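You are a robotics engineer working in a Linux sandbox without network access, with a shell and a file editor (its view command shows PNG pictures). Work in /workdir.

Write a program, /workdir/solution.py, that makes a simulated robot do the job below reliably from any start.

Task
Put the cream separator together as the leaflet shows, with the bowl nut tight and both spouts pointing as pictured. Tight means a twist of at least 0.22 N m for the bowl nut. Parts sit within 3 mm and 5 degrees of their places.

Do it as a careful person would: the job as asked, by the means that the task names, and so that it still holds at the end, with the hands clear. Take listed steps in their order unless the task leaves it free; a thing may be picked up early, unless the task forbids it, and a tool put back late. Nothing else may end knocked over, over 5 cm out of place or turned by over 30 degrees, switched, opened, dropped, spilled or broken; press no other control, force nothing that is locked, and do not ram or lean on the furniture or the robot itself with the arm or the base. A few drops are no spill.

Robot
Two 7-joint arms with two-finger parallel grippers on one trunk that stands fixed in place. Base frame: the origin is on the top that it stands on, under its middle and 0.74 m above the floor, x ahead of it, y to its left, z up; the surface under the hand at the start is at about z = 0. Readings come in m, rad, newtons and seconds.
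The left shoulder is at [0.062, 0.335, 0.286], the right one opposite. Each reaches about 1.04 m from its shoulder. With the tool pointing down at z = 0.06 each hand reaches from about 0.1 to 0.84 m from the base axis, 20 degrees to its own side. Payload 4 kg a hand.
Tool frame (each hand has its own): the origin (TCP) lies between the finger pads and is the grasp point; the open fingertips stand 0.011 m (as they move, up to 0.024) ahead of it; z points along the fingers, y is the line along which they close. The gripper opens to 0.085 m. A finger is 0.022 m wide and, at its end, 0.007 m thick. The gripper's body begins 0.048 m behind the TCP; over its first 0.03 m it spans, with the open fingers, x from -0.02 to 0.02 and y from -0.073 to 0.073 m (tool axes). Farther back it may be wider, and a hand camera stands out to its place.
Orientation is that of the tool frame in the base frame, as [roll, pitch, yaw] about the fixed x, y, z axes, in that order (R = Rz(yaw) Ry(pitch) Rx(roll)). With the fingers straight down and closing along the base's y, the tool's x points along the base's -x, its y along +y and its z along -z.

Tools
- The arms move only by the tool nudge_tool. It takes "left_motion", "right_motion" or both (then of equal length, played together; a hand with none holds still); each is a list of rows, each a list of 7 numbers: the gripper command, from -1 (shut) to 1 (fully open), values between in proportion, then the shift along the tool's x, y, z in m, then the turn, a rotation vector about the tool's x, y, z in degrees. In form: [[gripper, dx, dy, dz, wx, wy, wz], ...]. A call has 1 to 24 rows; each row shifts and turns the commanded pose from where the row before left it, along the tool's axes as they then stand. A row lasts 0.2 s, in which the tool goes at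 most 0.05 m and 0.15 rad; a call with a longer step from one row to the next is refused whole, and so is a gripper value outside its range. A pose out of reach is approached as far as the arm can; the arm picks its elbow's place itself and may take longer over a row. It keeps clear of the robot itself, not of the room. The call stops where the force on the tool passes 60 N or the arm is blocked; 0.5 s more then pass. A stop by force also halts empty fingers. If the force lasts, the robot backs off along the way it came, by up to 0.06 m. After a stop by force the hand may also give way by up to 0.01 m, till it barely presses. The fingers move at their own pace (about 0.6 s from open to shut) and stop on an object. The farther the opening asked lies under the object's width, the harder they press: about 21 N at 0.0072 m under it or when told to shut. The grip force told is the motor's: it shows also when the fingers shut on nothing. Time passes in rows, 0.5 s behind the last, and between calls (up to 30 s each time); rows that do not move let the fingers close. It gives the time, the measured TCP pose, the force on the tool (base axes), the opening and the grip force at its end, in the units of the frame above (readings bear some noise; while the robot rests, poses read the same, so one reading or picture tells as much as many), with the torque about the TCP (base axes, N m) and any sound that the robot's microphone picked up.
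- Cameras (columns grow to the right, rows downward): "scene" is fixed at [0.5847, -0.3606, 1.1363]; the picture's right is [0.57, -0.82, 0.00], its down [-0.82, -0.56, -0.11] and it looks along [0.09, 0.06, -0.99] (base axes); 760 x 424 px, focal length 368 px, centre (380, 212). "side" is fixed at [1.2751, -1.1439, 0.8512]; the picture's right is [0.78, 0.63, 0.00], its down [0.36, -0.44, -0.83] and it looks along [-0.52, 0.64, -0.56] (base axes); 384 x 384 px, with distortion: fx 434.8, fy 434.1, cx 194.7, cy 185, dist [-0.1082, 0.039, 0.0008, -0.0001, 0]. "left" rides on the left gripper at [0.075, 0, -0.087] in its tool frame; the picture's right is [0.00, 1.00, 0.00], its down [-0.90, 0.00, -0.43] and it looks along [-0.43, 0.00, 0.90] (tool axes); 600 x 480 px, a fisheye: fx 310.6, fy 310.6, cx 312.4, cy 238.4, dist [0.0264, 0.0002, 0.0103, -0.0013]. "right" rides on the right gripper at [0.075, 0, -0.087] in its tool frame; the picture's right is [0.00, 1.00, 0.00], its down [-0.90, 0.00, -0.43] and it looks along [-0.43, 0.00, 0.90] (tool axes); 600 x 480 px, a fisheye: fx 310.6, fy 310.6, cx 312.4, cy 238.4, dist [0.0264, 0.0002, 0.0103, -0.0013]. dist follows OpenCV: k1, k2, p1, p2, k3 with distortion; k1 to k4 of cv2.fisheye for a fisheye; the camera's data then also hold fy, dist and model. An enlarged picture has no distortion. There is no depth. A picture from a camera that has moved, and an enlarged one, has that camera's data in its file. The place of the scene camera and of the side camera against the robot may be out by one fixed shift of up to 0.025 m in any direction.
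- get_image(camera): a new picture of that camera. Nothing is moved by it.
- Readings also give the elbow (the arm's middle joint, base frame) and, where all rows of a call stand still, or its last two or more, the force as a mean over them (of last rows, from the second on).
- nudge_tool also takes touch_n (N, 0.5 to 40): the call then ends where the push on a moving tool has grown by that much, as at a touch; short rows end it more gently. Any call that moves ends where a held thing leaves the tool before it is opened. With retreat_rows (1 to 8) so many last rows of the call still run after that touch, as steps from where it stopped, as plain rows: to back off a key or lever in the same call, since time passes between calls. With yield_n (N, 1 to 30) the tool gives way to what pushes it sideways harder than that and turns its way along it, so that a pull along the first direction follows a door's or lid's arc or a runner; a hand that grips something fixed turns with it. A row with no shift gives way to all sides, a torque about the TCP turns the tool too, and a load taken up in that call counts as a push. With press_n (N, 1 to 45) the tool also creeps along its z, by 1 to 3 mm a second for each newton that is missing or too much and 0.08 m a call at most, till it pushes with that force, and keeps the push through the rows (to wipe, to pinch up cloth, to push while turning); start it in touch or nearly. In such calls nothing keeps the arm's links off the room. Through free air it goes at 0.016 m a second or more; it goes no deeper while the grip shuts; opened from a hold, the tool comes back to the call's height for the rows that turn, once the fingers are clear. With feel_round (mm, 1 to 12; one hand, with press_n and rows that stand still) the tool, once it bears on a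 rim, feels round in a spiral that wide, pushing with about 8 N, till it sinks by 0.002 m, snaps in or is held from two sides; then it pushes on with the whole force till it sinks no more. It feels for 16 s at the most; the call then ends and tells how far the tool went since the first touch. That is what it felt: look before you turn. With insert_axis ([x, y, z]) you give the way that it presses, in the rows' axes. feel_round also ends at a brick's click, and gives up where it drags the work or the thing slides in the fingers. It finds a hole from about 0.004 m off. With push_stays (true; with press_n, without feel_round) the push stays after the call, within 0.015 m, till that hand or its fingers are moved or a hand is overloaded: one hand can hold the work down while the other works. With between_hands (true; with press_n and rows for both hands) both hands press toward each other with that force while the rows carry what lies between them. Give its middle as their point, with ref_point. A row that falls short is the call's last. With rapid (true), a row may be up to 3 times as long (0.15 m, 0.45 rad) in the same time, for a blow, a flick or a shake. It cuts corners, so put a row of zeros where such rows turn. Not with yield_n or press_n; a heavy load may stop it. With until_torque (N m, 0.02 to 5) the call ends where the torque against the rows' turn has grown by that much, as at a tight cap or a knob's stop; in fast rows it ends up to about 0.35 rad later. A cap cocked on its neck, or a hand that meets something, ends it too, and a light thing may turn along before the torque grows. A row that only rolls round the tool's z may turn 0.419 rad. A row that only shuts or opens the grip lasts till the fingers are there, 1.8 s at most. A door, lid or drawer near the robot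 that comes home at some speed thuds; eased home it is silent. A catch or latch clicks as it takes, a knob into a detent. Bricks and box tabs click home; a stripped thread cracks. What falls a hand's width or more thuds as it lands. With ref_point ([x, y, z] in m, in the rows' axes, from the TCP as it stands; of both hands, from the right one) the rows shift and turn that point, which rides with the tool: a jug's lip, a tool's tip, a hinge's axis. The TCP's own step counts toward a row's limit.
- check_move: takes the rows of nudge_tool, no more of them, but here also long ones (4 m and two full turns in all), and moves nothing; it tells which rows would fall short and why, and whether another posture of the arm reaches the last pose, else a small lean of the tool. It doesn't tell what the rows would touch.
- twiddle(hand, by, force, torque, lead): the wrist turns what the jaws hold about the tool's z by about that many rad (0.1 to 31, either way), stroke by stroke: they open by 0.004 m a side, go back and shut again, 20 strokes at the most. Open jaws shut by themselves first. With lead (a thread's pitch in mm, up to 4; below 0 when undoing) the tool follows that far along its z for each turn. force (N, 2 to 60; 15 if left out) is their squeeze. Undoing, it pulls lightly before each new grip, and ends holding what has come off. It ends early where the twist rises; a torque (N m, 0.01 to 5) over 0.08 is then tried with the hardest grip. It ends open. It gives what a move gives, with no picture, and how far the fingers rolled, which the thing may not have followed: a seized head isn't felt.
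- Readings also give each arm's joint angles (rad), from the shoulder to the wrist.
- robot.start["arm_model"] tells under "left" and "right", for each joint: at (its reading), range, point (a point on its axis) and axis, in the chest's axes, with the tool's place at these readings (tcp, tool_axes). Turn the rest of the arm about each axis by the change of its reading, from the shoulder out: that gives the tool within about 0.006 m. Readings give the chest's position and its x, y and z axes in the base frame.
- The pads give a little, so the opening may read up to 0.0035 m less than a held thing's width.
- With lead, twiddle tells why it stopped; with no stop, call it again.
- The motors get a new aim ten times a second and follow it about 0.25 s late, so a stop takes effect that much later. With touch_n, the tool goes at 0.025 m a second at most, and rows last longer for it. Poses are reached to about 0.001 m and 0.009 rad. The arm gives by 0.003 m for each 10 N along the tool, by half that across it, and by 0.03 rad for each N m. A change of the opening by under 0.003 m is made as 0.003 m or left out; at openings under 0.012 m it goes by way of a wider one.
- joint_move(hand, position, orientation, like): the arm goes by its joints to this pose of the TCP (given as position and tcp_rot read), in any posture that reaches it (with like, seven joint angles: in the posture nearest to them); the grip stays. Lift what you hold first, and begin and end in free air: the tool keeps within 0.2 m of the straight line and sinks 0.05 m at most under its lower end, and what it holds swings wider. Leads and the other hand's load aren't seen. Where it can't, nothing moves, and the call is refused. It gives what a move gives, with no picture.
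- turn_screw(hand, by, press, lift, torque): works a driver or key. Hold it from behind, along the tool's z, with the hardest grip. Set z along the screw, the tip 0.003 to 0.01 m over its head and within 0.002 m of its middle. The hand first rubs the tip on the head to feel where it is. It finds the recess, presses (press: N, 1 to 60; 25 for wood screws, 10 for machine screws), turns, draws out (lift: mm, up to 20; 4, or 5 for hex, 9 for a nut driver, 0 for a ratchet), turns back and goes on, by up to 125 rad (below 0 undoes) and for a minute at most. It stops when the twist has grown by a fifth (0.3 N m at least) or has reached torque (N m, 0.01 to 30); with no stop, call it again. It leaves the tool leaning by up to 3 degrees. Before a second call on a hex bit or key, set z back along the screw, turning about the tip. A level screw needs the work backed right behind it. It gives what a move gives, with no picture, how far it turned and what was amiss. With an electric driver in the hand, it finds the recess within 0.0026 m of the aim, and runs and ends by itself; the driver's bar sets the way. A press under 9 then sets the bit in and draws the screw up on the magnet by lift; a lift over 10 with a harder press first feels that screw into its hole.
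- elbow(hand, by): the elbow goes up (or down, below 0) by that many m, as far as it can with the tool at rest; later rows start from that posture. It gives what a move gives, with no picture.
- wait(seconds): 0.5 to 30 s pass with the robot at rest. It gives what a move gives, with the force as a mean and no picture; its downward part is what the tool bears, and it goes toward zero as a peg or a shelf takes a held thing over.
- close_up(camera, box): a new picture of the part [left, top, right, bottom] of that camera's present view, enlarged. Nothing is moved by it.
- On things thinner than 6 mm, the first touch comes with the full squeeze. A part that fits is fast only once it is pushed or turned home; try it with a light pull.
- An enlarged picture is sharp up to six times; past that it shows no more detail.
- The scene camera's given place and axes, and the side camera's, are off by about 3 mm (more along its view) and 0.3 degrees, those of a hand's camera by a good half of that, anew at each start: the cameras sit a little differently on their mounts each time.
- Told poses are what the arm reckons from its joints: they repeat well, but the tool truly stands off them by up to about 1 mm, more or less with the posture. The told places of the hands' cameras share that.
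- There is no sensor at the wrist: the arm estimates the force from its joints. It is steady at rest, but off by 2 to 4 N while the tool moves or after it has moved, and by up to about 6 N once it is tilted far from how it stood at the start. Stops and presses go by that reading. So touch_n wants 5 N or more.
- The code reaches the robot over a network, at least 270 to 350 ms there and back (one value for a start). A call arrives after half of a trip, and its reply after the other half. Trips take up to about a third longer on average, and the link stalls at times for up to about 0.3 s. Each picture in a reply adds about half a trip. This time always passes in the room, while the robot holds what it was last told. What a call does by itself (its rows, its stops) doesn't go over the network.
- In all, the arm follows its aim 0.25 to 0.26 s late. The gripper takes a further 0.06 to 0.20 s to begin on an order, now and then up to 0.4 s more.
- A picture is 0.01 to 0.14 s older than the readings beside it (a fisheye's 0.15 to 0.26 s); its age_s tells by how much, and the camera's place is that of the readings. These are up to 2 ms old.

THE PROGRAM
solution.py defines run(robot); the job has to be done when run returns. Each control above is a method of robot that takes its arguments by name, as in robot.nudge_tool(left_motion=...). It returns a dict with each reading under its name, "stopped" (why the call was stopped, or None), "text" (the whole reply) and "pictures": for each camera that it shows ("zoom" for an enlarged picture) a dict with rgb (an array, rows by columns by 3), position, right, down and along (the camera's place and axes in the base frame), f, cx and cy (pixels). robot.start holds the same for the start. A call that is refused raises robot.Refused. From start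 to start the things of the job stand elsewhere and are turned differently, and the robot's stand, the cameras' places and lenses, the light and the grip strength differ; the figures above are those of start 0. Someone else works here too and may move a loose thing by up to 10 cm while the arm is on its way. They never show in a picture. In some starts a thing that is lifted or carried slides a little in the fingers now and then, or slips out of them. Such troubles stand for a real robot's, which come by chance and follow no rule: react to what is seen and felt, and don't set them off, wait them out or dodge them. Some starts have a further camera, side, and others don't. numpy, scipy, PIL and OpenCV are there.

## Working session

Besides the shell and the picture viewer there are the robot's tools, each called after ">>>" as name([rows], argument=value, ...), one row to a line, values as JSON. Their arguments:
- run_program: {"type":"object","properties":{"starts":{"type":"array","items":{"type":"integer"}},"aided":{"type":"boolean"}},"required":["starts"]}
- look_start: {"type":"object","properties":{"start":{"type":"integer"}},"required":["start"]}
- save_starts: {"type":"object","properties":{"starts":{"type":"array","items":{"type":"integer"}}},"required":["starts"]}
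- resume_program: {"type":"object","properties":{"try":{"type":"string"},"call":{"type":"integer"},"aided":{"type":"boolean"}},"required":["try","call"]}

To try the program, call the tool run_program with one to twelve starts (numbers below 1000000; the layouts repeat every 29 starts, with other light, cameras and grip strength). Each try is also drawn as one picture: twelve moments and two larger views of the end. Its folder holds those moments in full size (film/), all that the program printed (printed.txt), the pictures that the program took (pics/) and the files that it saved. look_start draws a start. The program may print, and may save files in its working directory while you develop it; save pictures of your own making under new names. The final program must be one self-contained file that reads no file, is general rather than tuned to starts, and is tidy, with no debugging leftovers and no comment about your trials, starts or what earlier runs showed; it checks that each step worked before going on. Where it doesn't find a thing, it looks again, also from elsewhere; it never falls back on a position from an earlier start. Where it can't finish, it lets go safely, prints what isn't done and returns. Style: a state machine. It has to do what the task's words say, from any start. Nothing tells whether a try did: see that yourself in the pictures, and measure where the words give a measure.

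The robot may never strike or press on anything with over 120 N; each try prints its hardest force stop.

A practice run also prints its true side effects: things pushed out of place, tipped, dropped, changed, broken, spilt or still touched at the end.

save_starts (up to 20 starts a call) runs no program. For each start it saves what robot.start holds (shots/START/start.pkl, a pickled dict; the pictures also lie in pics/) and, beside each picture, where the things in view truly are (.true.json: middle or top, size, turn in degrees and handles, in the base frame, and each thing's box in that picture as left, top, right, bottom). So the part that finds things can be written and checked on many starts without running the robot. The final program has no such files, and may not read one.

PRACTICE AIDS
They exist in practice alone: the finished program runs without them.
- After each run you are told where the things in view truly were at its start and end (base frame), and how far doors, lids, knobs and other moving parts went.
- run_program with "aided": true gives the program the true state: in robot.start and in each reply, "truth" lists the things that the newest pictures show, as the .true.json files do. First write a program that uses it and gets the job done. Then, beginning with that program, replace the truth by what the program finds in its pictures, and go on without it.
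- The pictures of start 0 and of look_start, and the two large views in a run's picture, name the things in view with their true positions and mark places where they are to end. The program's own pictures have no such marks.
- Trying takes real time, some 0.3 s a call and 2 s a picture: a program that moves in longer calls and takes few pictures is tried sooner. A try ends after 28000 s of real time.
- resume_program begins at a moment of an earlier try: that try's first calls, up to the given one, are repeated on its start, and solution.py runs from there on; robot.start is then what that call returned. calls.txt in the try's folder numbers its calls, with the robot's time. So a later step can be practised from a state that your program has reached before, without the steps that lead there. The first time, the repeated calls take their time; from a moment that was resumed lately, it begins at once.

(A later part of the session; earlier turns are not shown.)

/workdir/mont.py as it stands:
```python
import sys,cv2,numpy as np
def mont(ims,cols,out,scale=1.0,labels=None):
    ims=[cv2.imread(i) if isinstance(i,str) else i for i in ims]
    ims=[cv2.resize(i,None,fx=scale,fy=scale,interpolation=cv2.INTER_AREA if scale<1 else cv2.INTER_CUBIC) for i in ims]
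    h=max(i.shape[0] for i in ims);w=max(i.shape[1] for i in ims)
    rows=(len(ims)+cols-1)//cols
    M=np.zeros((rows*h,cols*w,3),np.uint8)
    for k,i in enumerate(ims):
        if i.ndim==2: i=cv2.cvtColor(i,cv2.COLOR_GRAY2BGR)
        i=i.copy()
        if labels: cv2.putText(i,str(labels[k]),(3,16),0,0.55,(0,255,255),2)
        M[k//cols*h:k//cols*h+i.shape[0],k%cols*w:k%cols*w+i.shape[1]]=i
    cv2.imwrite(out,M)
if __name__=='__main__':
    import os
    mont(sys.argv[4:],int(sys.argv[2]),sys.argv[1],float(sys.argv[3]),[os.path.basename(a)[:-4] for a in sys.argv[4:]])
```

View /workdir/runs/027_start15/film.png

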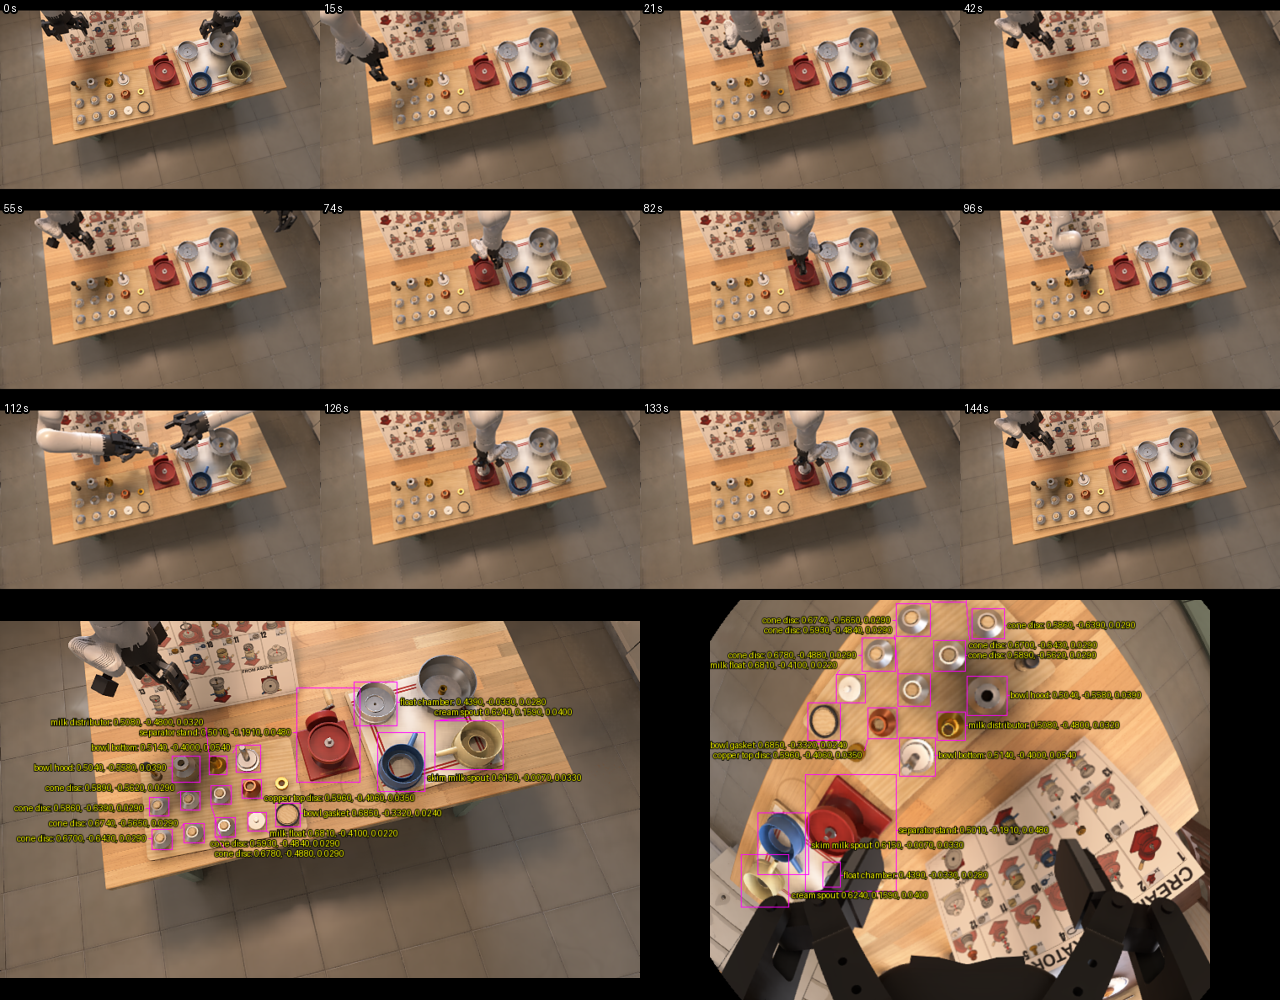

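```bash
cd /workdir; ls runs/027_start15/ov runs/027_start15/film; python3 mont.py v/a.png 2 0.7 runs/027_start15/ov/041*.jpg runs/027_start15/ov/043*.jpg runs/027_start15/ov/035*.jpg runs/027_start0/ov/*read_socket*.jpg; grep -h -A1 "fit read_socket" runs/027_start*/log.txt
```

```text
runs/027_start15/film:
00_0s.png
01_15s.png
02_21s.png
03_42s.png
04_55s.png
05_74s.png
06_82s.png
07_96s.png
08_112s.png
09_126s.png
10_133s.png
11_144s.png

runs/027_start15/ov:
022_calibrate_0.jpg
022_calibrate_0.pkl
024_calibrate_0.jpg
024_calibrate_0.pkl
026_calibrate_0.jpg
026_calibrate_0.pkl
028_calibrate_0.jpg
028_calibrate_0.pkl
030_calibrate_0.jpg
030_calibrate_0.pkl
032_measure_0.jpg
032_measure_0.pkl
032_measure_0b.jpg
032_measure_0b.pkl
035_approach_0.jpg
035_approach_0.pkl
041_read_socket_0.jpg
041_read_socket_0.pkl
043_read_socket_0.jpg
043_read_socket_0.pkl
[41]   fit read_socket BOTTOM d [ 2.4 -5.6 -3. ] at [ 521.6 -260.7  270.8] tilt 60.3 0.59
[41]   square -3.63 0.86
--
[42]   fit read_socket BOTTOM d [-2.8  4.6  1. ] at [ 516.9 -250.1  274.8] tilt 60.0 0.68
[42]   square 0.20 0.87
--
[41]   fit read_socket BOTTOM d [ 2.4  1.4 -1.5] at [ 522.8 -252.5  272.5] tilt 60.0 0.71
[41]   square -6.17 0.86
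--
[41]   fit read_socket BOTTOM d [-1.1 -7.6  4.4] at [ 519.2 -262.   276.9] tilt 59.3 0.13
[41]   square 1.33 0.83
[43]   fit read_socket BOTTOM d [ -2.5  -3.4 -10. ] at [ 517.7 -257.7  262.5] tilt 59.4 0.21
[43]   square -4.37 0.84
--
[41]   fit read_socket BOTTOM d [-0.2  4.1  2.6] at [ 520.4 -251.   275.8] tilt 59.8 0.69
[41]   square -3.09 0.86
--
[41]   fit read_socket BOTTOM d [-0.4 -0.3 -0.6] at [ 520.1 -254.9  273.7] tilt 60.1 0.70
[41]   square 2.32 0.86
--
[42]   fit read_socket BOTTOM d [ 1.1  5.1 -0.4] at [ 521.4 -248.4  273.6] tilt 60.7 0.66
[42]   square -2.54 0.88
--
[42]   fit read_socket BOTTOM d [-0.3  3.4  3.1] at [ 519.3 -252.6  276.5] tilt 60.1 0.68
[42]   square -2.64 0.89
--
[42]   fit read_socket BOTTOM d [ 2.6  3.3 -1.6] at [ 522.7 -250.8  273.7] tilt 60.7 0.69
[42]   square 3.97 0.87
--
[55]   fit read_socket BOTTOM d [ 1.4  1.  -0.8] at [ 521.9 -254.2  273.1] tilt 60.2 0.70
[55]   square -8.35 0.85
--
[47]   fit read_socket BOTTOM d [-1.2 -2.1 -2.1] at [ 518.4 -256.3  271.4] tilt 59.8 0.69
[47]   square 3.14 0.88
--
[41]   fit read_socket BOTTOM d [1.  5.5 0.7] at [ 521.8 -249.1  275.1] tilt 60.5 0.73
[41]   square -2.38 0.87
```

View /workdir/v/a.png

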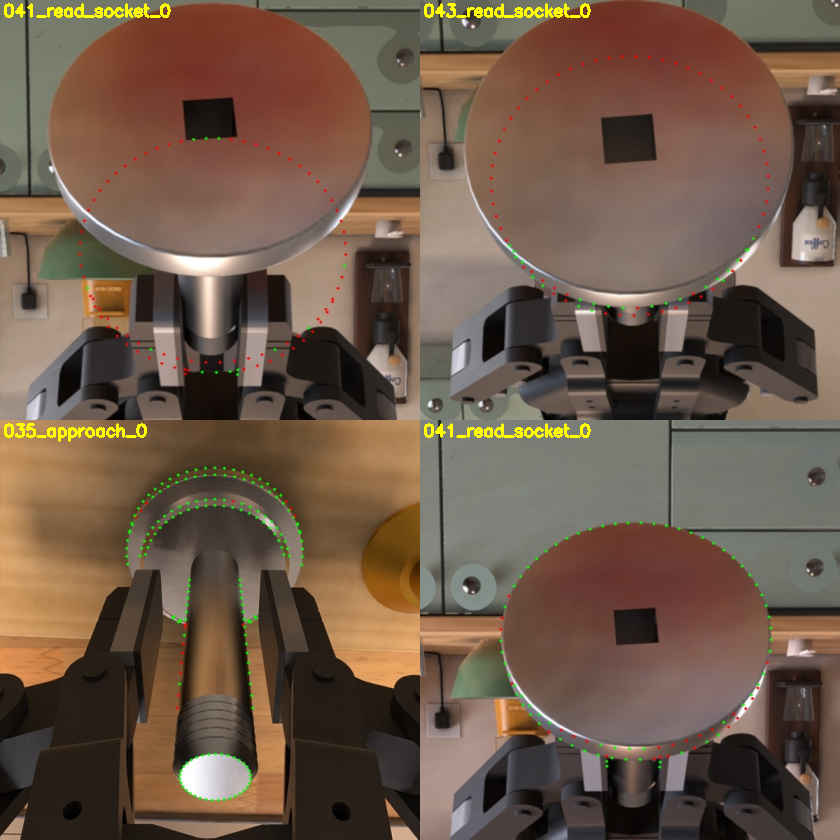

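```bash
cd /workdir; cat runs/027_start14/log.txt | cut -c1-200 | sed -n '18,400p' | grep -v "fit measure \|fit approach" | head -220
```

```text
[37] carry(0) -> READ_SOCKET t=102
[41]   fit read_socket BOTTOM d [ 2.4  1.4 -1.5] at [ 522.8 -252.5  272.5] tilt 60.0 0.71
[41]   square -6.17 0.86
[43] read_socket(0) -> CARRY t=124
[45]   fit measure_guide STAND d [ 0.3 -0.3  0. ] at [ 542.9 -190.7    0.1] tilt 0.3 0.82
[45] carry(0) -> ALIGN t=127
[46]   fit align BOTTOM d [ 0.4 -1.   0.3] at [ 540.7 -192.6  109.9] tilt 0.5 0.71
[47] align(0) -> INSERT t=129
[49]   touch [ 542.7 -189.4  128.6] [ 1.3  1.1 -1.5]
[49] insert(0) -> RELEASE t=134 [ 0.1  0.1 -0. ] w 15.8
[51] release(0) -> VERIFY t=138
[53]   fit verify BOTTOM d [-0.1  0.2  0.3] at [ 542.7 -190.4   76.6] tilt 0.2 0.79
[53] verify(0) -> CHOOSE t=140
[53] choose(12) -> LOCATE t=140
[55]   turn SKIM True 142.25
[55] locate(12) -> APPROACH t=146 right 15 -1 178.50
[58] approach(12) -> PICK t=151
[60] pick(12) -> CARRY t=155 w 4.3
[63]   fit measure_guide STAND d [-0.5  0.4  0.2] at [ 542.4 -190.3    0.3] tilt 0.3 0.72
[63] carry(12) -> ALIGN t=162
[65]   fit align SKIM d [-1.4  0.9 -0.5] at [ 540.8 -189.7  186.8] tilt 0.2 0.74
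[66]   turn SKIM True -54.17
[67] align(12) -> INSERT t=167
[72]   touch [ 544.9 -139.   131.8] [0.9 0.2 1. ]
[72] insert(12) -> RELEASE t=178 [-0.1 -0.5 -0.1] w 4.3
[74] release(12) -> VERIFY t=182
[76]   fit verify SKIM d [ 0.6 -0.5  0.5] at [ 543.  -190.9   74.1] tilt 0.7 0.79
[76]   turn SKIM True -54.75
[76] verify(12) -> CHOOSE t=184
[76] choose(13) -> LOCATE t=184
[79]   turn CREAM True -91.25
[79] locate(13) -> APPROACH t=191 left 195 -1 195.00
[83] approach(13) -> PICK t=197
[85] pick(13) -> CARRY t=201 w 4.3
[85] carry(13) -> SET_DOWN t=201
[87]   touch [ 479.8 -499.7  360. ] [0.8 0.3 1.2]
[89] set_down(13) -> CHOOSE t=212
[89] choose(13) -> LOCATE t=212
[92]   turn CREAM True -89.00
[92] locate(13) -> APPROACH t=221 right 30 1 174.75
[97] approach(13) -> PICK t=228
[99] pick(13) -> CARRY t=232 w 4.3
[102]   fit measure_guide SKIM d [-0.4 -0.   0.7] at [ 542.7 -190.9   74.3] tilt 0.1 0.64
[102] carry(13) -> ALIGN t=239
[104]   fit align CREAM d [ 0.3 -3.5 -7.9] at [ 542.6 -194.1  179.5] tilt 1.8 0.65
[105]   turn CREAM True 61.11
[106] align(13) -> INSERT t=244
[111]   touch [ 531.7 -240.9  185.3] [-2.4 -1.1  0.6]
[111] insert(13) -> RELEASE t=253 [-1.  -0.2  1.5] w 4.0
[113] release(13) -> VERIFY t=256
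[115]   fit verify CREAM d [-0.4  0.2  0.7] at [ 542.3 -190.7  112.4] tilt 0.5 0.94
[115]   turn CREAM True 55.25
[115] verify(13) -> CHOOSE t=258
[115] choose(14) -> LOCATE t=258
[117] locate(14) -> APPROACH t=263 right 180 -1 180.00
[120] approach(14) -> PICK t=269
[122] pick(14) -> CARRY t=273 w 4.0
[124]   fit measure_guide CREAM d [-0.5  0.1  0.1] at [ 541.7 -190.5  111.8] tilt 0.6 0.92
[124] carry(14) -> ALIGN t=278
[126]   fit align CHAMBER d [-0.1  0.3  0.1] at [ 541.6 -189.8  194.5] tilt 0.1 0.72
[127] align(14) -> INSERT t=282
[129]   touch [ 541.8 -138.   207.4] [ 0.4 -0.2  1.1]
[129] insert(14) -> RELEASE t=287 [0.5 0.2 0.3] w 4.0
[131] release(14) -> VERIFY t=290
[133]   fit verify CHAMBER d [0.3 0.5 0.1] at [ 542.  -190.1  163.8] tilt 1.1 0.72
[133] verify(14) -> CHOOSE t=292
[133] choose(15) -> LOCATE t=292
[135] locate(15) -> APPROACH t=296 right 180 0 180.00
[138] approach(15) -> PICK t=300
[140] pick(15) -> CARRY t=304 w 11.5
[142]   fit measure_guide CHAMBER d [-0.2  0.1 -0.2] at [ 541.8 -190.   163.5] tilt 0.2 0.69
[142] carry(15) -> ALIGN t=309
[143]   fit align FLOAT d [-0.  -1.  -0.3] at [ 543.  -190.5  197.8] tilt 0.7 0.64
[144] align(15) -> INSERT t=312
[147]   touch [ 541.  -189.4  212.6] [-0.5 -2.   1.7]
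[147] insert(15) -> RELEASE t=317 [-0.5 -0.2  0.9] w 11.5
[149] release(15) -> VERIFY t=320
[151]   fit verify FLOAT d [-1.1 -0.1  0.9] at [ 540.6 -190.1  174.9] tilt 0.6 0.81
[151] verify(15) -> CHOOSE t=322
[151] choose(16) -> LOCATE t=322
[153] locate(16) -> APPROACH t=326 right 180 1 180.00
[156] approach(16) -> PICK t=330
[158] pick(16) -> CARRY t=334 w 4.3
[160]   fit measure_guide CHAMBER d [ 0.6 -0.1  0.1] at [ 542.3 -190.1  163.5] tilt 0.6 0.75
[160] carry(16) -> ALIGN t=339
[162]   fit align TANK d [ 1.4 -2.7 -1.9] at [ 543.8 -192.7  221.8] tilt 0.3 0.87
[163] align(16) -> INSERT t=344
[165]   touch [ 540.6 -263.5  263. ] [ 1.1 -2.3  0.5]
[165] insert(16) -> RELEASE t=348 [ 0.2 -1.  -1.6] w 4.3
[167] release(16) -> VERIFY t=351
[169]   fit verify TANK d [-0.6 -0.9 -1.5] at [ 541.7 -190.9  190.2] tilt 0.1 0.96
[169] verify(16) -> CHOOSE t=354
[169] choose(17) -> SEARCH t=354
[180] search(17) -> CHOOSE t=373 PLUG 574,-487,22
[180] choose(17) -> LOCATE t=373
[182] locate(17) -> APPROACH t=379 right 180 0 180.00
[186] approach(17) -> LOCATE t=386
[188] locate(17) -> LOCATE t=388
[188] locate(17) -> GIVE_UP t=388
[188] give_up(17) -> FINISH t=388
[189] finish(17) -> END t=391
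```

```bash
cd /workdir; grep -n "survey(0)" runs/027_start14/log.txt | cut -c1-700; tail -22 runs/027_start14/log.txt | cut -c1-200; for s in 0 3 6 8 9 11 17 25 26 28; do echo == $s; grep -E "choose\(17\)|PLUG|plug|\(17\)|press" runs/027_start$s/log.txt | grep -v survey | cut -c1-260; done
```

```text
3:[19] survey(0) -> CALIBRATE t=56 DISTRIBUTOR 494,-484,10 DISC 571,-570,22 DISC 578,-493,23 DISC 655,-579,22 DISC 663,-501,23 DISC 563,-648,22 TANK 478,151,11 COPPER 586,-416,22 BOTTOM 502,-407,10 DISC 647,-657,22 HOOD 486,-561,9 GASKET 678,-346,22 NUT 596,-335,0 CREAM 656,184,13 CHAMBER 470,-34,10 FLOAT 671,-424,9 SKIM 668,-21,12
[160] carry(16) -> ALIGN t=339
[162]   fit align TANK d [ 1.4 -2.7 -1.9] at [ 543.8 -192.7  221.8] tilt 0.3 0.87
[163] align(16) -> INSERT t=344
[165]   touch [ 540.6 -263.5  263. ] [ 1.1 -2.3  0.5]
[165] insert(16) -> RELEASE t=348 [ 0.2 -1.  -1.6] w 4.3
[167] release(16) -> VERIFY t=351
[169]   fit verify TANK d [-0.6 -0.9 -1.5] at [ 541.7 -190.9  190.2] tilt 0.1 0.96
[169] verify(16) -> CHOOSE t=354
[169] choose(17) -> SEARCH t=354
[180] search(17) -> CHOOSE t=373 PLUG 574,-487,22
[180] choose(17) -> LOCATE t=373
[182]   fit measure PLUG d [7.4 7.5 0.2] at [ 581.8 -480.    22.5] tilt 1.3 0.00
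[182]   fit measure PLUG d [-3.  -2.1 -6. ] at [ 571.3 -489.6   16.4] tilt 20.3 0.71
[182] locate(17) -> APPROACH t=379 right 180 0 180.00
[185]   fit approach PLUG d [10.2  1.4 -0.8] at [ 581.6 -488.2   15.6] tilt 18.9 0.24
[186] approach(17) -> LOCATE t=386
[188]   fit measure PLUG d [ 4.  -0.6  2.3] at [ 575.3 -490.1   18.7] tilt 22.3 0.54
[188]   fit measure PLUG d [-7.1 13.2 -9.5] at [ 564.2 -476.3    6.8] tilt 30.5 0.64
[188] locate(17) -> LOCATE t=388
[188] locate(17) -> GIVE_UP t=388
[188] give_up(17) -> FINISH t=388
[189] finish(17) -> END t=391
== 0
[171] choose(17) -> LOCATE t=353
[173]   fit measure PLUG d [ 1.8 -0.6  8.8] at [ 482.3 -642.     9. ] tilt 0.1 0.76
[173]   fit measure PLUG d [ 0.5 -0.  -0.1] at [ 482.8 -642.1    9.9] tilt 0.0 0.71
[173] locate(17) -> APPROACH t=358 right 180 0 180.00
[176]   fit approach PLUG d [-0.2  0.1  0.2] at [ 482.7 -641.9   10.2] tilt 0.6 0.65
[176] approach(17) -> PICK t=362
[178] pick(17) -> CARRY t=366 w 21.9
[181] carry(17) -> ALIGN t=374
[182]   fit align PLUG d [-1.3 -0.4  0.9] at [ 544.6 -190.4  238.8] tilt 1.6 0.66
[183] align(17) -> INSERT t=376
[188] insert(17) -> RELEASE t=385 [0.3 0.1 0.2] w 21.9
[189] plug [0.6 0.  0.2]
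[191]   press {'press_n': 15} [ 548.4 -189.8  287.5] [-3.14, -0.038, 0.005] [0.5, 1.0, 13.8] right joints allow a turn about the tool's z of: [3.665, -3.142]
[194] release(17) -> VERIFY t=394
[196]   fit verify PLUG d [ 1.1  0.2 -0.5] at [ 548.5 -189.5  202.5] tilt 2.2 0.85
[196] verify(17) -> CHOOSE t=396
== 3
[54]   press {'press_n': 6, 'until_torque': 0.2} [ 551.4 -188.6  134.8] [3.138, -0.014, 0.01] [-0.2, 0.7, -2.4] right joints allow a turn about the tool's z of: [3.665, -4.189] | stopped in row 5 (right hand): the torque grew by the amount asked; the commanded
[179] choose(17) -> LOCATE t=364
[181]   fit measure PLUG d [ 1.4 -0.3  0.3] at [ 495.3 -645.4    9.9] tilt 0.1 0.83
[181]   fit measure PLUG d [ 0.1 -0.  -0. ] at [ 495.3 -645.4   10. ] tilt 0.0 0.83
[181] locate(17) -> APPROACH t=369 right 180 0 180.00
[184]   fit approach PLUG d [-0.7 -0.2  0.4] at [ 494.6 -645.6   10.4] tilt 0.7 0.78
[184] approach(17) -> PICK t=374
[186] pick(17) -> CARRY t=378 w 22.1
[189] carry(17) -> ALIGN t=385
[190]   fit align PLUG d [0.3 0.1 0.2] at [ 553.8 -189.   236.9] tilt 0.5 0.76
[191] align(17) -> INSERT t=388
[193] insert(17) -> RELEASE t=394 [ 0.3 -0.7  0.1] w 21.6
[194] plug [ 0.4 -0.7  0.1]
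[196]   press {'press_n': 15} [ 553.4 -191.2  288.8] [-3.14, -0.012, 0.002] [-1.9, 0.0, 16.0] right joints allow a turn about the tool's z of: [3.491, -3.142]
[199] release(17) -> VERIFY t=402
[201]   fit verify PLUG d [ 1.2 -0.8 -0.1] at [ 553.9 -190.8  202.9] tilt 2.6 0.85
[201] verify(17) -> CHOOSE t=404
== 6
[44] search(0) -> CHOOSE t=109 DISTRIBUTOR 502,-492,10 DISC 587,-494,22 DISC 672,-497,22 BOTTOM 507,-415,9 COPPER 589,-416,22 GASKET 676,-342,22 NUT 593,-336,0 DISC 585,-572,22 FLOAT 674,-419,9 TANK 470,172,7 DISC 580,-648,21 DISC 667,-573,22 DISC 665,-650,22 
[179] choose(17) -> LOCATE t=376
[181]   fit measure PLUG d [ 1.2 -1.8  0.6] at [ 497.1 -647.8   10.2] tilt 0.4 0.74
[181]   fit measure PLUG d [ 0.3 -0.1  0. ] at [ 497.4 -647.9   10. ] tilt 0.1 0.71
[181] locate(17) -> APPROACH t=381 right 180 0 180.00
[184]   fit approach PLUG d [-0.3  0.1  1.1] at [ 497.1 -647.8   11.1] tilt 0.9 0.65
[184] approach(17) -> PICK t=385
[186] pick(17) -> CARRY t=389 w 22.1
[189] carry(17) -> ALIGN t=397
[190]   fit align PLUG d [-1.5  0.3  0.7] at [ 539.7 -189.8  236.3] tilt 2.1 0.68
[191] align(17) -> INSERT t=400
[194] insert(17) -> RELEASE t=406 [0.5 0.  0.6] w 22.1
[195] plug [0.5 0.  0.6]
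[197]   press {'press_n': 15} [ 540.6 -188.8  288.7] [3.121, -0.042, -0.003] [-1.6, -2.0, 14.6] right joints allow a turn about the tool's z of: [3.665, -3.316]
[200] release(17) -> VERIFY t=415
[202]   fit verify PLUG d [ 1.   0.3 -0.1] at [ 542.9 -189.9  202.9] tilt 4.6 0.82
[202] verify(17) -> CHOOSE t=417
== 8
[35] search(0) -> CHOOSE t=95 DISC 573,-484,22 DISC 661,-558,22 COPPER 570,-406,22 DISC 658,-480,22 DISC 576,-561,22 DISTRIBUTOR 489,-487,9 FLOAT 655,-403,10 NUT 568,-325,0 BOTTOM 499,-342,10 GASKET 652,-325,21 TANK 469,162,6 DISC 665,-636,22 DISC 580,-639,22 
[170] choose(17) -> LOCATE t=353
[172]   fit measure PLUG d [ 0.9 -1.3  8.7] at [ 495.2 -643.6    8.6] tilt 0.1 0.72
[172]   fit measure PLUG d [ 0.4  0.  -0. ] at [ 495.6 -643.5   10. ] tilt 0.0 0.63
[172] locate(17) -> APPROACH t=358 right 180 0 180.00
[175]   fit approach PLUG d [-0.6  0.   0.1] at [ 495.  -643.5   10.1] tilt 0.6 0.61
[175] approach(17) -> PICK t=362
[177] pick(17) -> CARRY t=366 w 21.8
[180] carry(17) -> ALIGN t=373
[181]   fit align PLUG d [-2.2  0.1  0.8] at [ 541.2 -189.6  237.2] tilt 2.5 0.64
[182] align(17) -> INSERT t=375
[185] insert(17) -> RELEASE t=382 [0.3 0.1 0.3] w 21.8
[186] plug [0.8 0.1 0.2]
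[188]   press {'press_n': 15} [ 543.5 -189.   287. ] [-3.124, -0.063, 0.0] [-0.9, 3.2, 12.7] right joints allow a turn about the tool's z of: [3.665, -4.189]
[191] release(17) -> VERIFY t=390
[193]   fit verify PLUG d [ 1.8 -0.3 -0.8] at [ 544.5 -190.2  202.2] tilt 2.9 0.87
[193] verify(17) -> CHOOSE t=392
== 9
[53]   press {'press_n': 6, 'until_torque': 0.2} [ 544.2 -190.   129.1] [-3.14, -0.007, -0.098] [1.9, -3.0, -0.8] right joints allow a turn about the tool's z of: [3.491, -4.189] | stopped in row 24 (right hand): the torque grew by the amount asked; the comman
[171] choose(17) -> LOCATE t=351
[173]   fit measure PLUG d [ 1.5 -0.   1.8] at [ 501.5 -645.2   11.5] tilt 0.2 0.70
[173]   fit measure PLUG d [-0.8  0.   0.1] at [ 500.7 -645.2   10.1] tilt 0.0 0.71
[173] locate(17) -> APPROACH t=356 right 180 0 180.00
[176]   fit approach PLUG d [-0.5 -0.1 -0.2] at [ 500.1 -645.3    9.8] tilt 0.6 0.68
[176] approach(17) -> PICK t=361
[178] pick(17) -> CARRY t=364 w 22.0
[181] carry(17) -> ALIGN t=372
[182]   fit align PLUG d [-1.3 -0.1  0.1] at [ 545.8 -190.9  237.4] tilt 0.9 0.73
[183] align(17) -> INSERT t=374
[186] insert(17) -> RELEASE t=381 [-0.   0.  -0.2] w 22.0
[187] plug [ 0.3  0.  -0.5]
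[189]   press {'press_n': 15} [ 547.4 -190.4  287.9] [3.138, -0.016, 0.002] [-3.2, -0.7, 13.6] right joints allow a turn about the tool's z of: [3.665, -3.316]
[192] release(17) -> VERIFY t=389
[194]   fit verify PLUG d [ 1.5 -0.5  0. ] at [ 547.9 -191.1  203. ] tilt 2.1 0.87
[194] verify(17) -> CHOOSE t=391
== 11
[51]   press {'press_n': 6, 'until_torque': 0.2} [ 549.9 -192.6  133.2] [-3.14, -0.007, -0.763] [-2.9, -1.6, 5.4] right joints allow a turn about the tool's z of: [2.793, -4.887]
[53]   press {'press_n': 6, 'until_torque': 0.2} [ 550.3 -192.8  133.2] [-3.142, -0.002, -0.819] [-0.7, 0.1, -1.6] right joints allow a turn about the tool's z of: [2.793, -4.887] | stopped in row 3 (right hand): the torque grew by the amount asked; the comman
[172] choose(17) -> LOCATE t=352
[174]   fit measure PLUG d [0.3 1.1 9.3] at [ 512.7 -640.     9.1] tilt 0.1 0.79
[174]   fit measure PLUG d [ 0.3 -0.  -0. ] at [ 512.9 -640.    10. ] tilt 0.0 0.73
[174] locate(17) -> APPROACH t=356 right 180 0 180.00
[177]   fit approach PLUG d [-1.2 -0.2 -0.4] at [ 511.7 -640.2    9.6] tilt 1.0 0.73
[177] approach(17) -> PICK t=361
[179] pick(17) -> CARRY t=364 w 22.1
[182] carry(17) -> ALIGN t=372
[183]   fit align PLUG d [-2.1 -0.7  1.9] at [ 548.3 -195.5  239.1] tilt 3.1 0.75
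[184] align(17) -> INSERT t=374
[186] insert(17) -> RELEASE t=379 [0.5 0.1 1.9] w 22.1
[187] plug [ 0.5 -0.1  1.7]
[189]   press {'press_n': 15} [ 550.6 -195.2  287.9] [-3.126, -0.06, 0.0] [-2.1, 1.6, 14.8] right joints allow a turn about the tool's z of: [3.665, -3.142]
[192] release(17) -> VERIFY t=387
[194]   fit verify PLUG d [1.8 0.7 0.2] at [ 552.6 -193.8  203.2] tilt 3.4 0.76
[194] verify(17) -> CHOOSE t=389
== 17
[52]   press {'press_n': 6, 'until_torque': 0.2} [ 537.8 -188.8  128.9] [3.138, -0.009, -0.138] [2.0, -1.0, -1.6] right joints allow a turn about the tool's z of: [3.491, -4.363] | stopped in row 11 (right hand): the torque grew by the amount asked; the comman
[171] choose(17) -> LOCATE t=345
[173]   fit measure PLUG d [ 0.2  0.1 -0.1] at [ 494.2 -638.9    9.5] tilt 0.3 0.85
[173]   fit measure PLUG d [-0.1  0.  -0. ] at [ 494.1 -638.9   10. ] tilt 0.0 0.81
[173] locate(17) -> APPROACH t=350 right 180 0 180.00
[176]   fit approach PLUG d [-0.5 -0.   0. ] at [ 493.6 -638.9   10. ] tilt 0.5 0.71
[176] approach(17) -> PICK t=355
[178] pick(17) -> CARRY t=359 w 21.9
[181] carry(17) -> ALIGN t=366
[182]   fit align PLUG d [-0.9 -0.6  1. ] at [ 537.7 -188.5  237.6] tilt 1.5 0.67
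[183] align(17) -> INSERT t=368
[185] insert(17) -> RELEASE t=374 [0.6 0.2 0.9] w 21.9
[186] plug [0.5 0.1 0.7]
[188]   press {'press_n': 15} [ 540.1 -189.6  288.1] [-3.117, -0.023, 0.0] [-1.2, -0.5, 14.5] right joints allow a turn about the tool's z of: [3.665, -3.142]
[191] release(17) -> VERIFY t=382
[193]   fit verify PLUG d [1.7 0.7 0. ] at [ 541.4 -187.3  203. ] tilt 3.1 0.87
[193] verify(17) -> CHOOSE t=384
== 25
[51]   press {'press_n': 6, 'until_torque': 0.2} [ 540.9 -195.3  128.2] [-3.136, -0.009, -0.416] [0.2, -0.1, -2.6] right joints allow a turn about the tool's z of: [3.142, -4.538] | stopped in row 15 (right hand): the torque grew by the amount asked; the comma
[62] search(12) -> CHOOSE t=158 SKIM 591,-7,10 TANK 458,157,9 CHAMBER 447,-29,9 PLUG 477,-647,10 CREAM 634,184,9 FLOAT 638,-410,21
[181] choose(17) -> LOCATE t=377
[183]   fit measure PLUG d [0.3 1.5 1.7] at [ 477.7 -646.4   11.7] tilt 0.1 0.67
[183]   fit measure PLUG d [-0.6  0.1  0. ] at [ 477.1 -646.4   10. ] tilt 0.0 0.63
[183] locate(17) -> APPROACH t=382 right 180 0 180.00
[186]   fit approach PLUG d [ 0.6 -0.1  0.5] at [ 477.7 -646.4   10.5] tilt 0.2 0.65
[186] approach(17) -> PICK t=387
[188] pick(17) -> CARRY t=390 w 22.0
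[191] carry(17) -> ALIGN t=398
[192]   fit align PLUG d [-1.1 -0.6  0.7] at [ 539.6 -197.   235.8] tilt 1.5 0.75
[193] align(17) -> INSERT t=400
[195] insert(17) -> RELEASE t=406 [-1.  -0.5 -0.2] w 22.0
[196] plug [-0.9 -0.5 -0.2]
[198]   press {'press_n': 15} [ 541.  -195.4  288.1] [3.136, -0.031, 0.006] [-0.4, -0.1, 14.0] right joints allow a turn about the tool's z of: [3.665, -3.316]
[201] release(17) -> VERIFY t=414
[203]   fit verify PLUG d [ 1.5 -0.6  0.7] at [ 541.4 -196.8  203.7] tilt 2.7 0.91
[203] verify(17) -> CHOOSE t=416
== 26
[52]   press {'press_n': 6, 'until_torque': 0.2} [ 553.9 -195.9  137.6] [3.138, -0.014, -0.119] [2.7, -0.6, -1.7] right joints allow a turn about the tool's z of: [3.491, -4.189] | stopped in row 24 (right hand): the torque grew by the amount asked; the comman
[171] choose(17) -> LOCATE t=371
[173]   fit measure PLUG d [-1.7 -1.3 -0.1] at [ 473.  -640.1    9.8] tilt 0.3 0.80
[173]   fit measure PLUG d [ 0.2 -0.1 -0. ] at [ 473.2 -640.2   10. ] tilt 0.2 0.80
[173] locate(17) -> APPROACH t=376 right 180 0 180.00
[176]   fit approach PLUG d [-0.8 -0.2  0.1] at [ 472.4 -640.3   10.1] tilt 0.9 0.71
[176] approach(17) -> PICK t=380
[178] pick(17) -> CARRY t=384 w 21.6
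[181] carry(17) -> ALIGN t=392
[182]   fit align PLUG d [-0.7 -1.1 -0. ] at [ 555.4 -196.4  238.2] tilt 0.5 0.70
[183] align(17) -> INSERT t=395
[188] insert(17) -> RELEASE t=404 [ 0.8 -0.2 -0.5] w 21.6
[189] plug [ 1.3 -0.5 -0.9]
[191]   press {'press_n': 15} [ 557.6 -194.8  287.9] [3.14, -0.024, 0.0] [-1.2, -0.2, 14.7] right joints allow a turn about the tool's z of: [3.491, -3.316]
[194] release(17) -> VERIFY t=413
[196]   fit verify PLUG d [1.2 0.2 0.6] at [ 557.3 -195.2  203.6] tilt 2.8 0.83
[196] verify(17) -> CHOOSE t=415
== 28
[90] search(13) -> CHOOSE t=200 TANK 463,175,10 CREAM 639,198,12 PLUG 500,-636,9 FLOAT 682,-412,9 CHAMBER 438,-5,0
[184] choose(17) -> LOCATE t=368
[186]   fit measure PLUG d [ 2.3 -0.8 -1. ] at [ 502.4 -637.7    8.8] tilt 0.0 0.76
[186]   fit measure PLUG d [ 0.4 -0.  -0. ] at [ 502.8 -637.7   10. ] tilt 0.1 0.73
[186] locate(17) -> APPROACH t=373 right 180 0 180.00
[189]   fit approach PLUG d [0.6 0.1 0.5] at [ 503.5 -637.6   10.5] tilt 0.5 0.68
[189] approach(17) -> PICK t=377
[191] pick(17) -> CARRY t=380 w 22.1
[194] carry(17) -> ALIGN t=388
[195]   fit align PLUG d [-1.2 -0.2  1. ] at [ 540.5 -189.9  238.4] tilt 1.6 0.72
[196] align(17) -> INSERT t=390
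[201] insert(17) -> RELEASE t=399 [-0.7  0.1  0.3] w 22.1
[202] plug [-0.7  0.1  0.3]
[204]   press {'press_n': 15} [ 540.3 -191.8  288.4] [-3.124, -0.03, -0.007] [1.6, 2.4, 14.7] right joints allow a turn about the tool's z of: [3.665, -3.142]
[207] release(17) -> VERIFY t=407
[209]   fit verify PLUG d [1.4 0.  0.6] at [ 542.2 -190.5  203.6] tilt 3.1 0.88
[209] verify(17) -> CHOOSE t=408
```

```bash
cd /workdir; ls runs/027_start6/ov | tail -16; ls runs/027_start6/pics | tail -8; python3 mont.py v/a.png 3 0.75 runs/027_start6/ov/181_measure_17.jpg runs/027_start6/ov/184*.jpg runs/027_start6/ov/190*.jpg runs/027_start6/ov/202*.jpg $(ls runs/027_start6/pics/19[68]*.png)
```

```text
172_align_16.jpg
172_align_16.pkl
179_verify_16.jpg
179_verify_16.pkl
181_measure_17.jpg
181_measure_17.pkl
181_measure_17b.jpg
181_measure_17b.pkl
184_approach_17.jpg
184_approach_17.pkl
189_measure_guide_17.jpg
189_measure_guide_17.pkl
190_align_17.jpg
190_align_17.pkl
202_verify_17.jpg
202_verify_17.pkl
224_zoom.json
224_zoom.png
231_zoom.json
231_zoom.png
233_zoom.json
233_zoom.png
237_zoom.json
237_zoom.png
```

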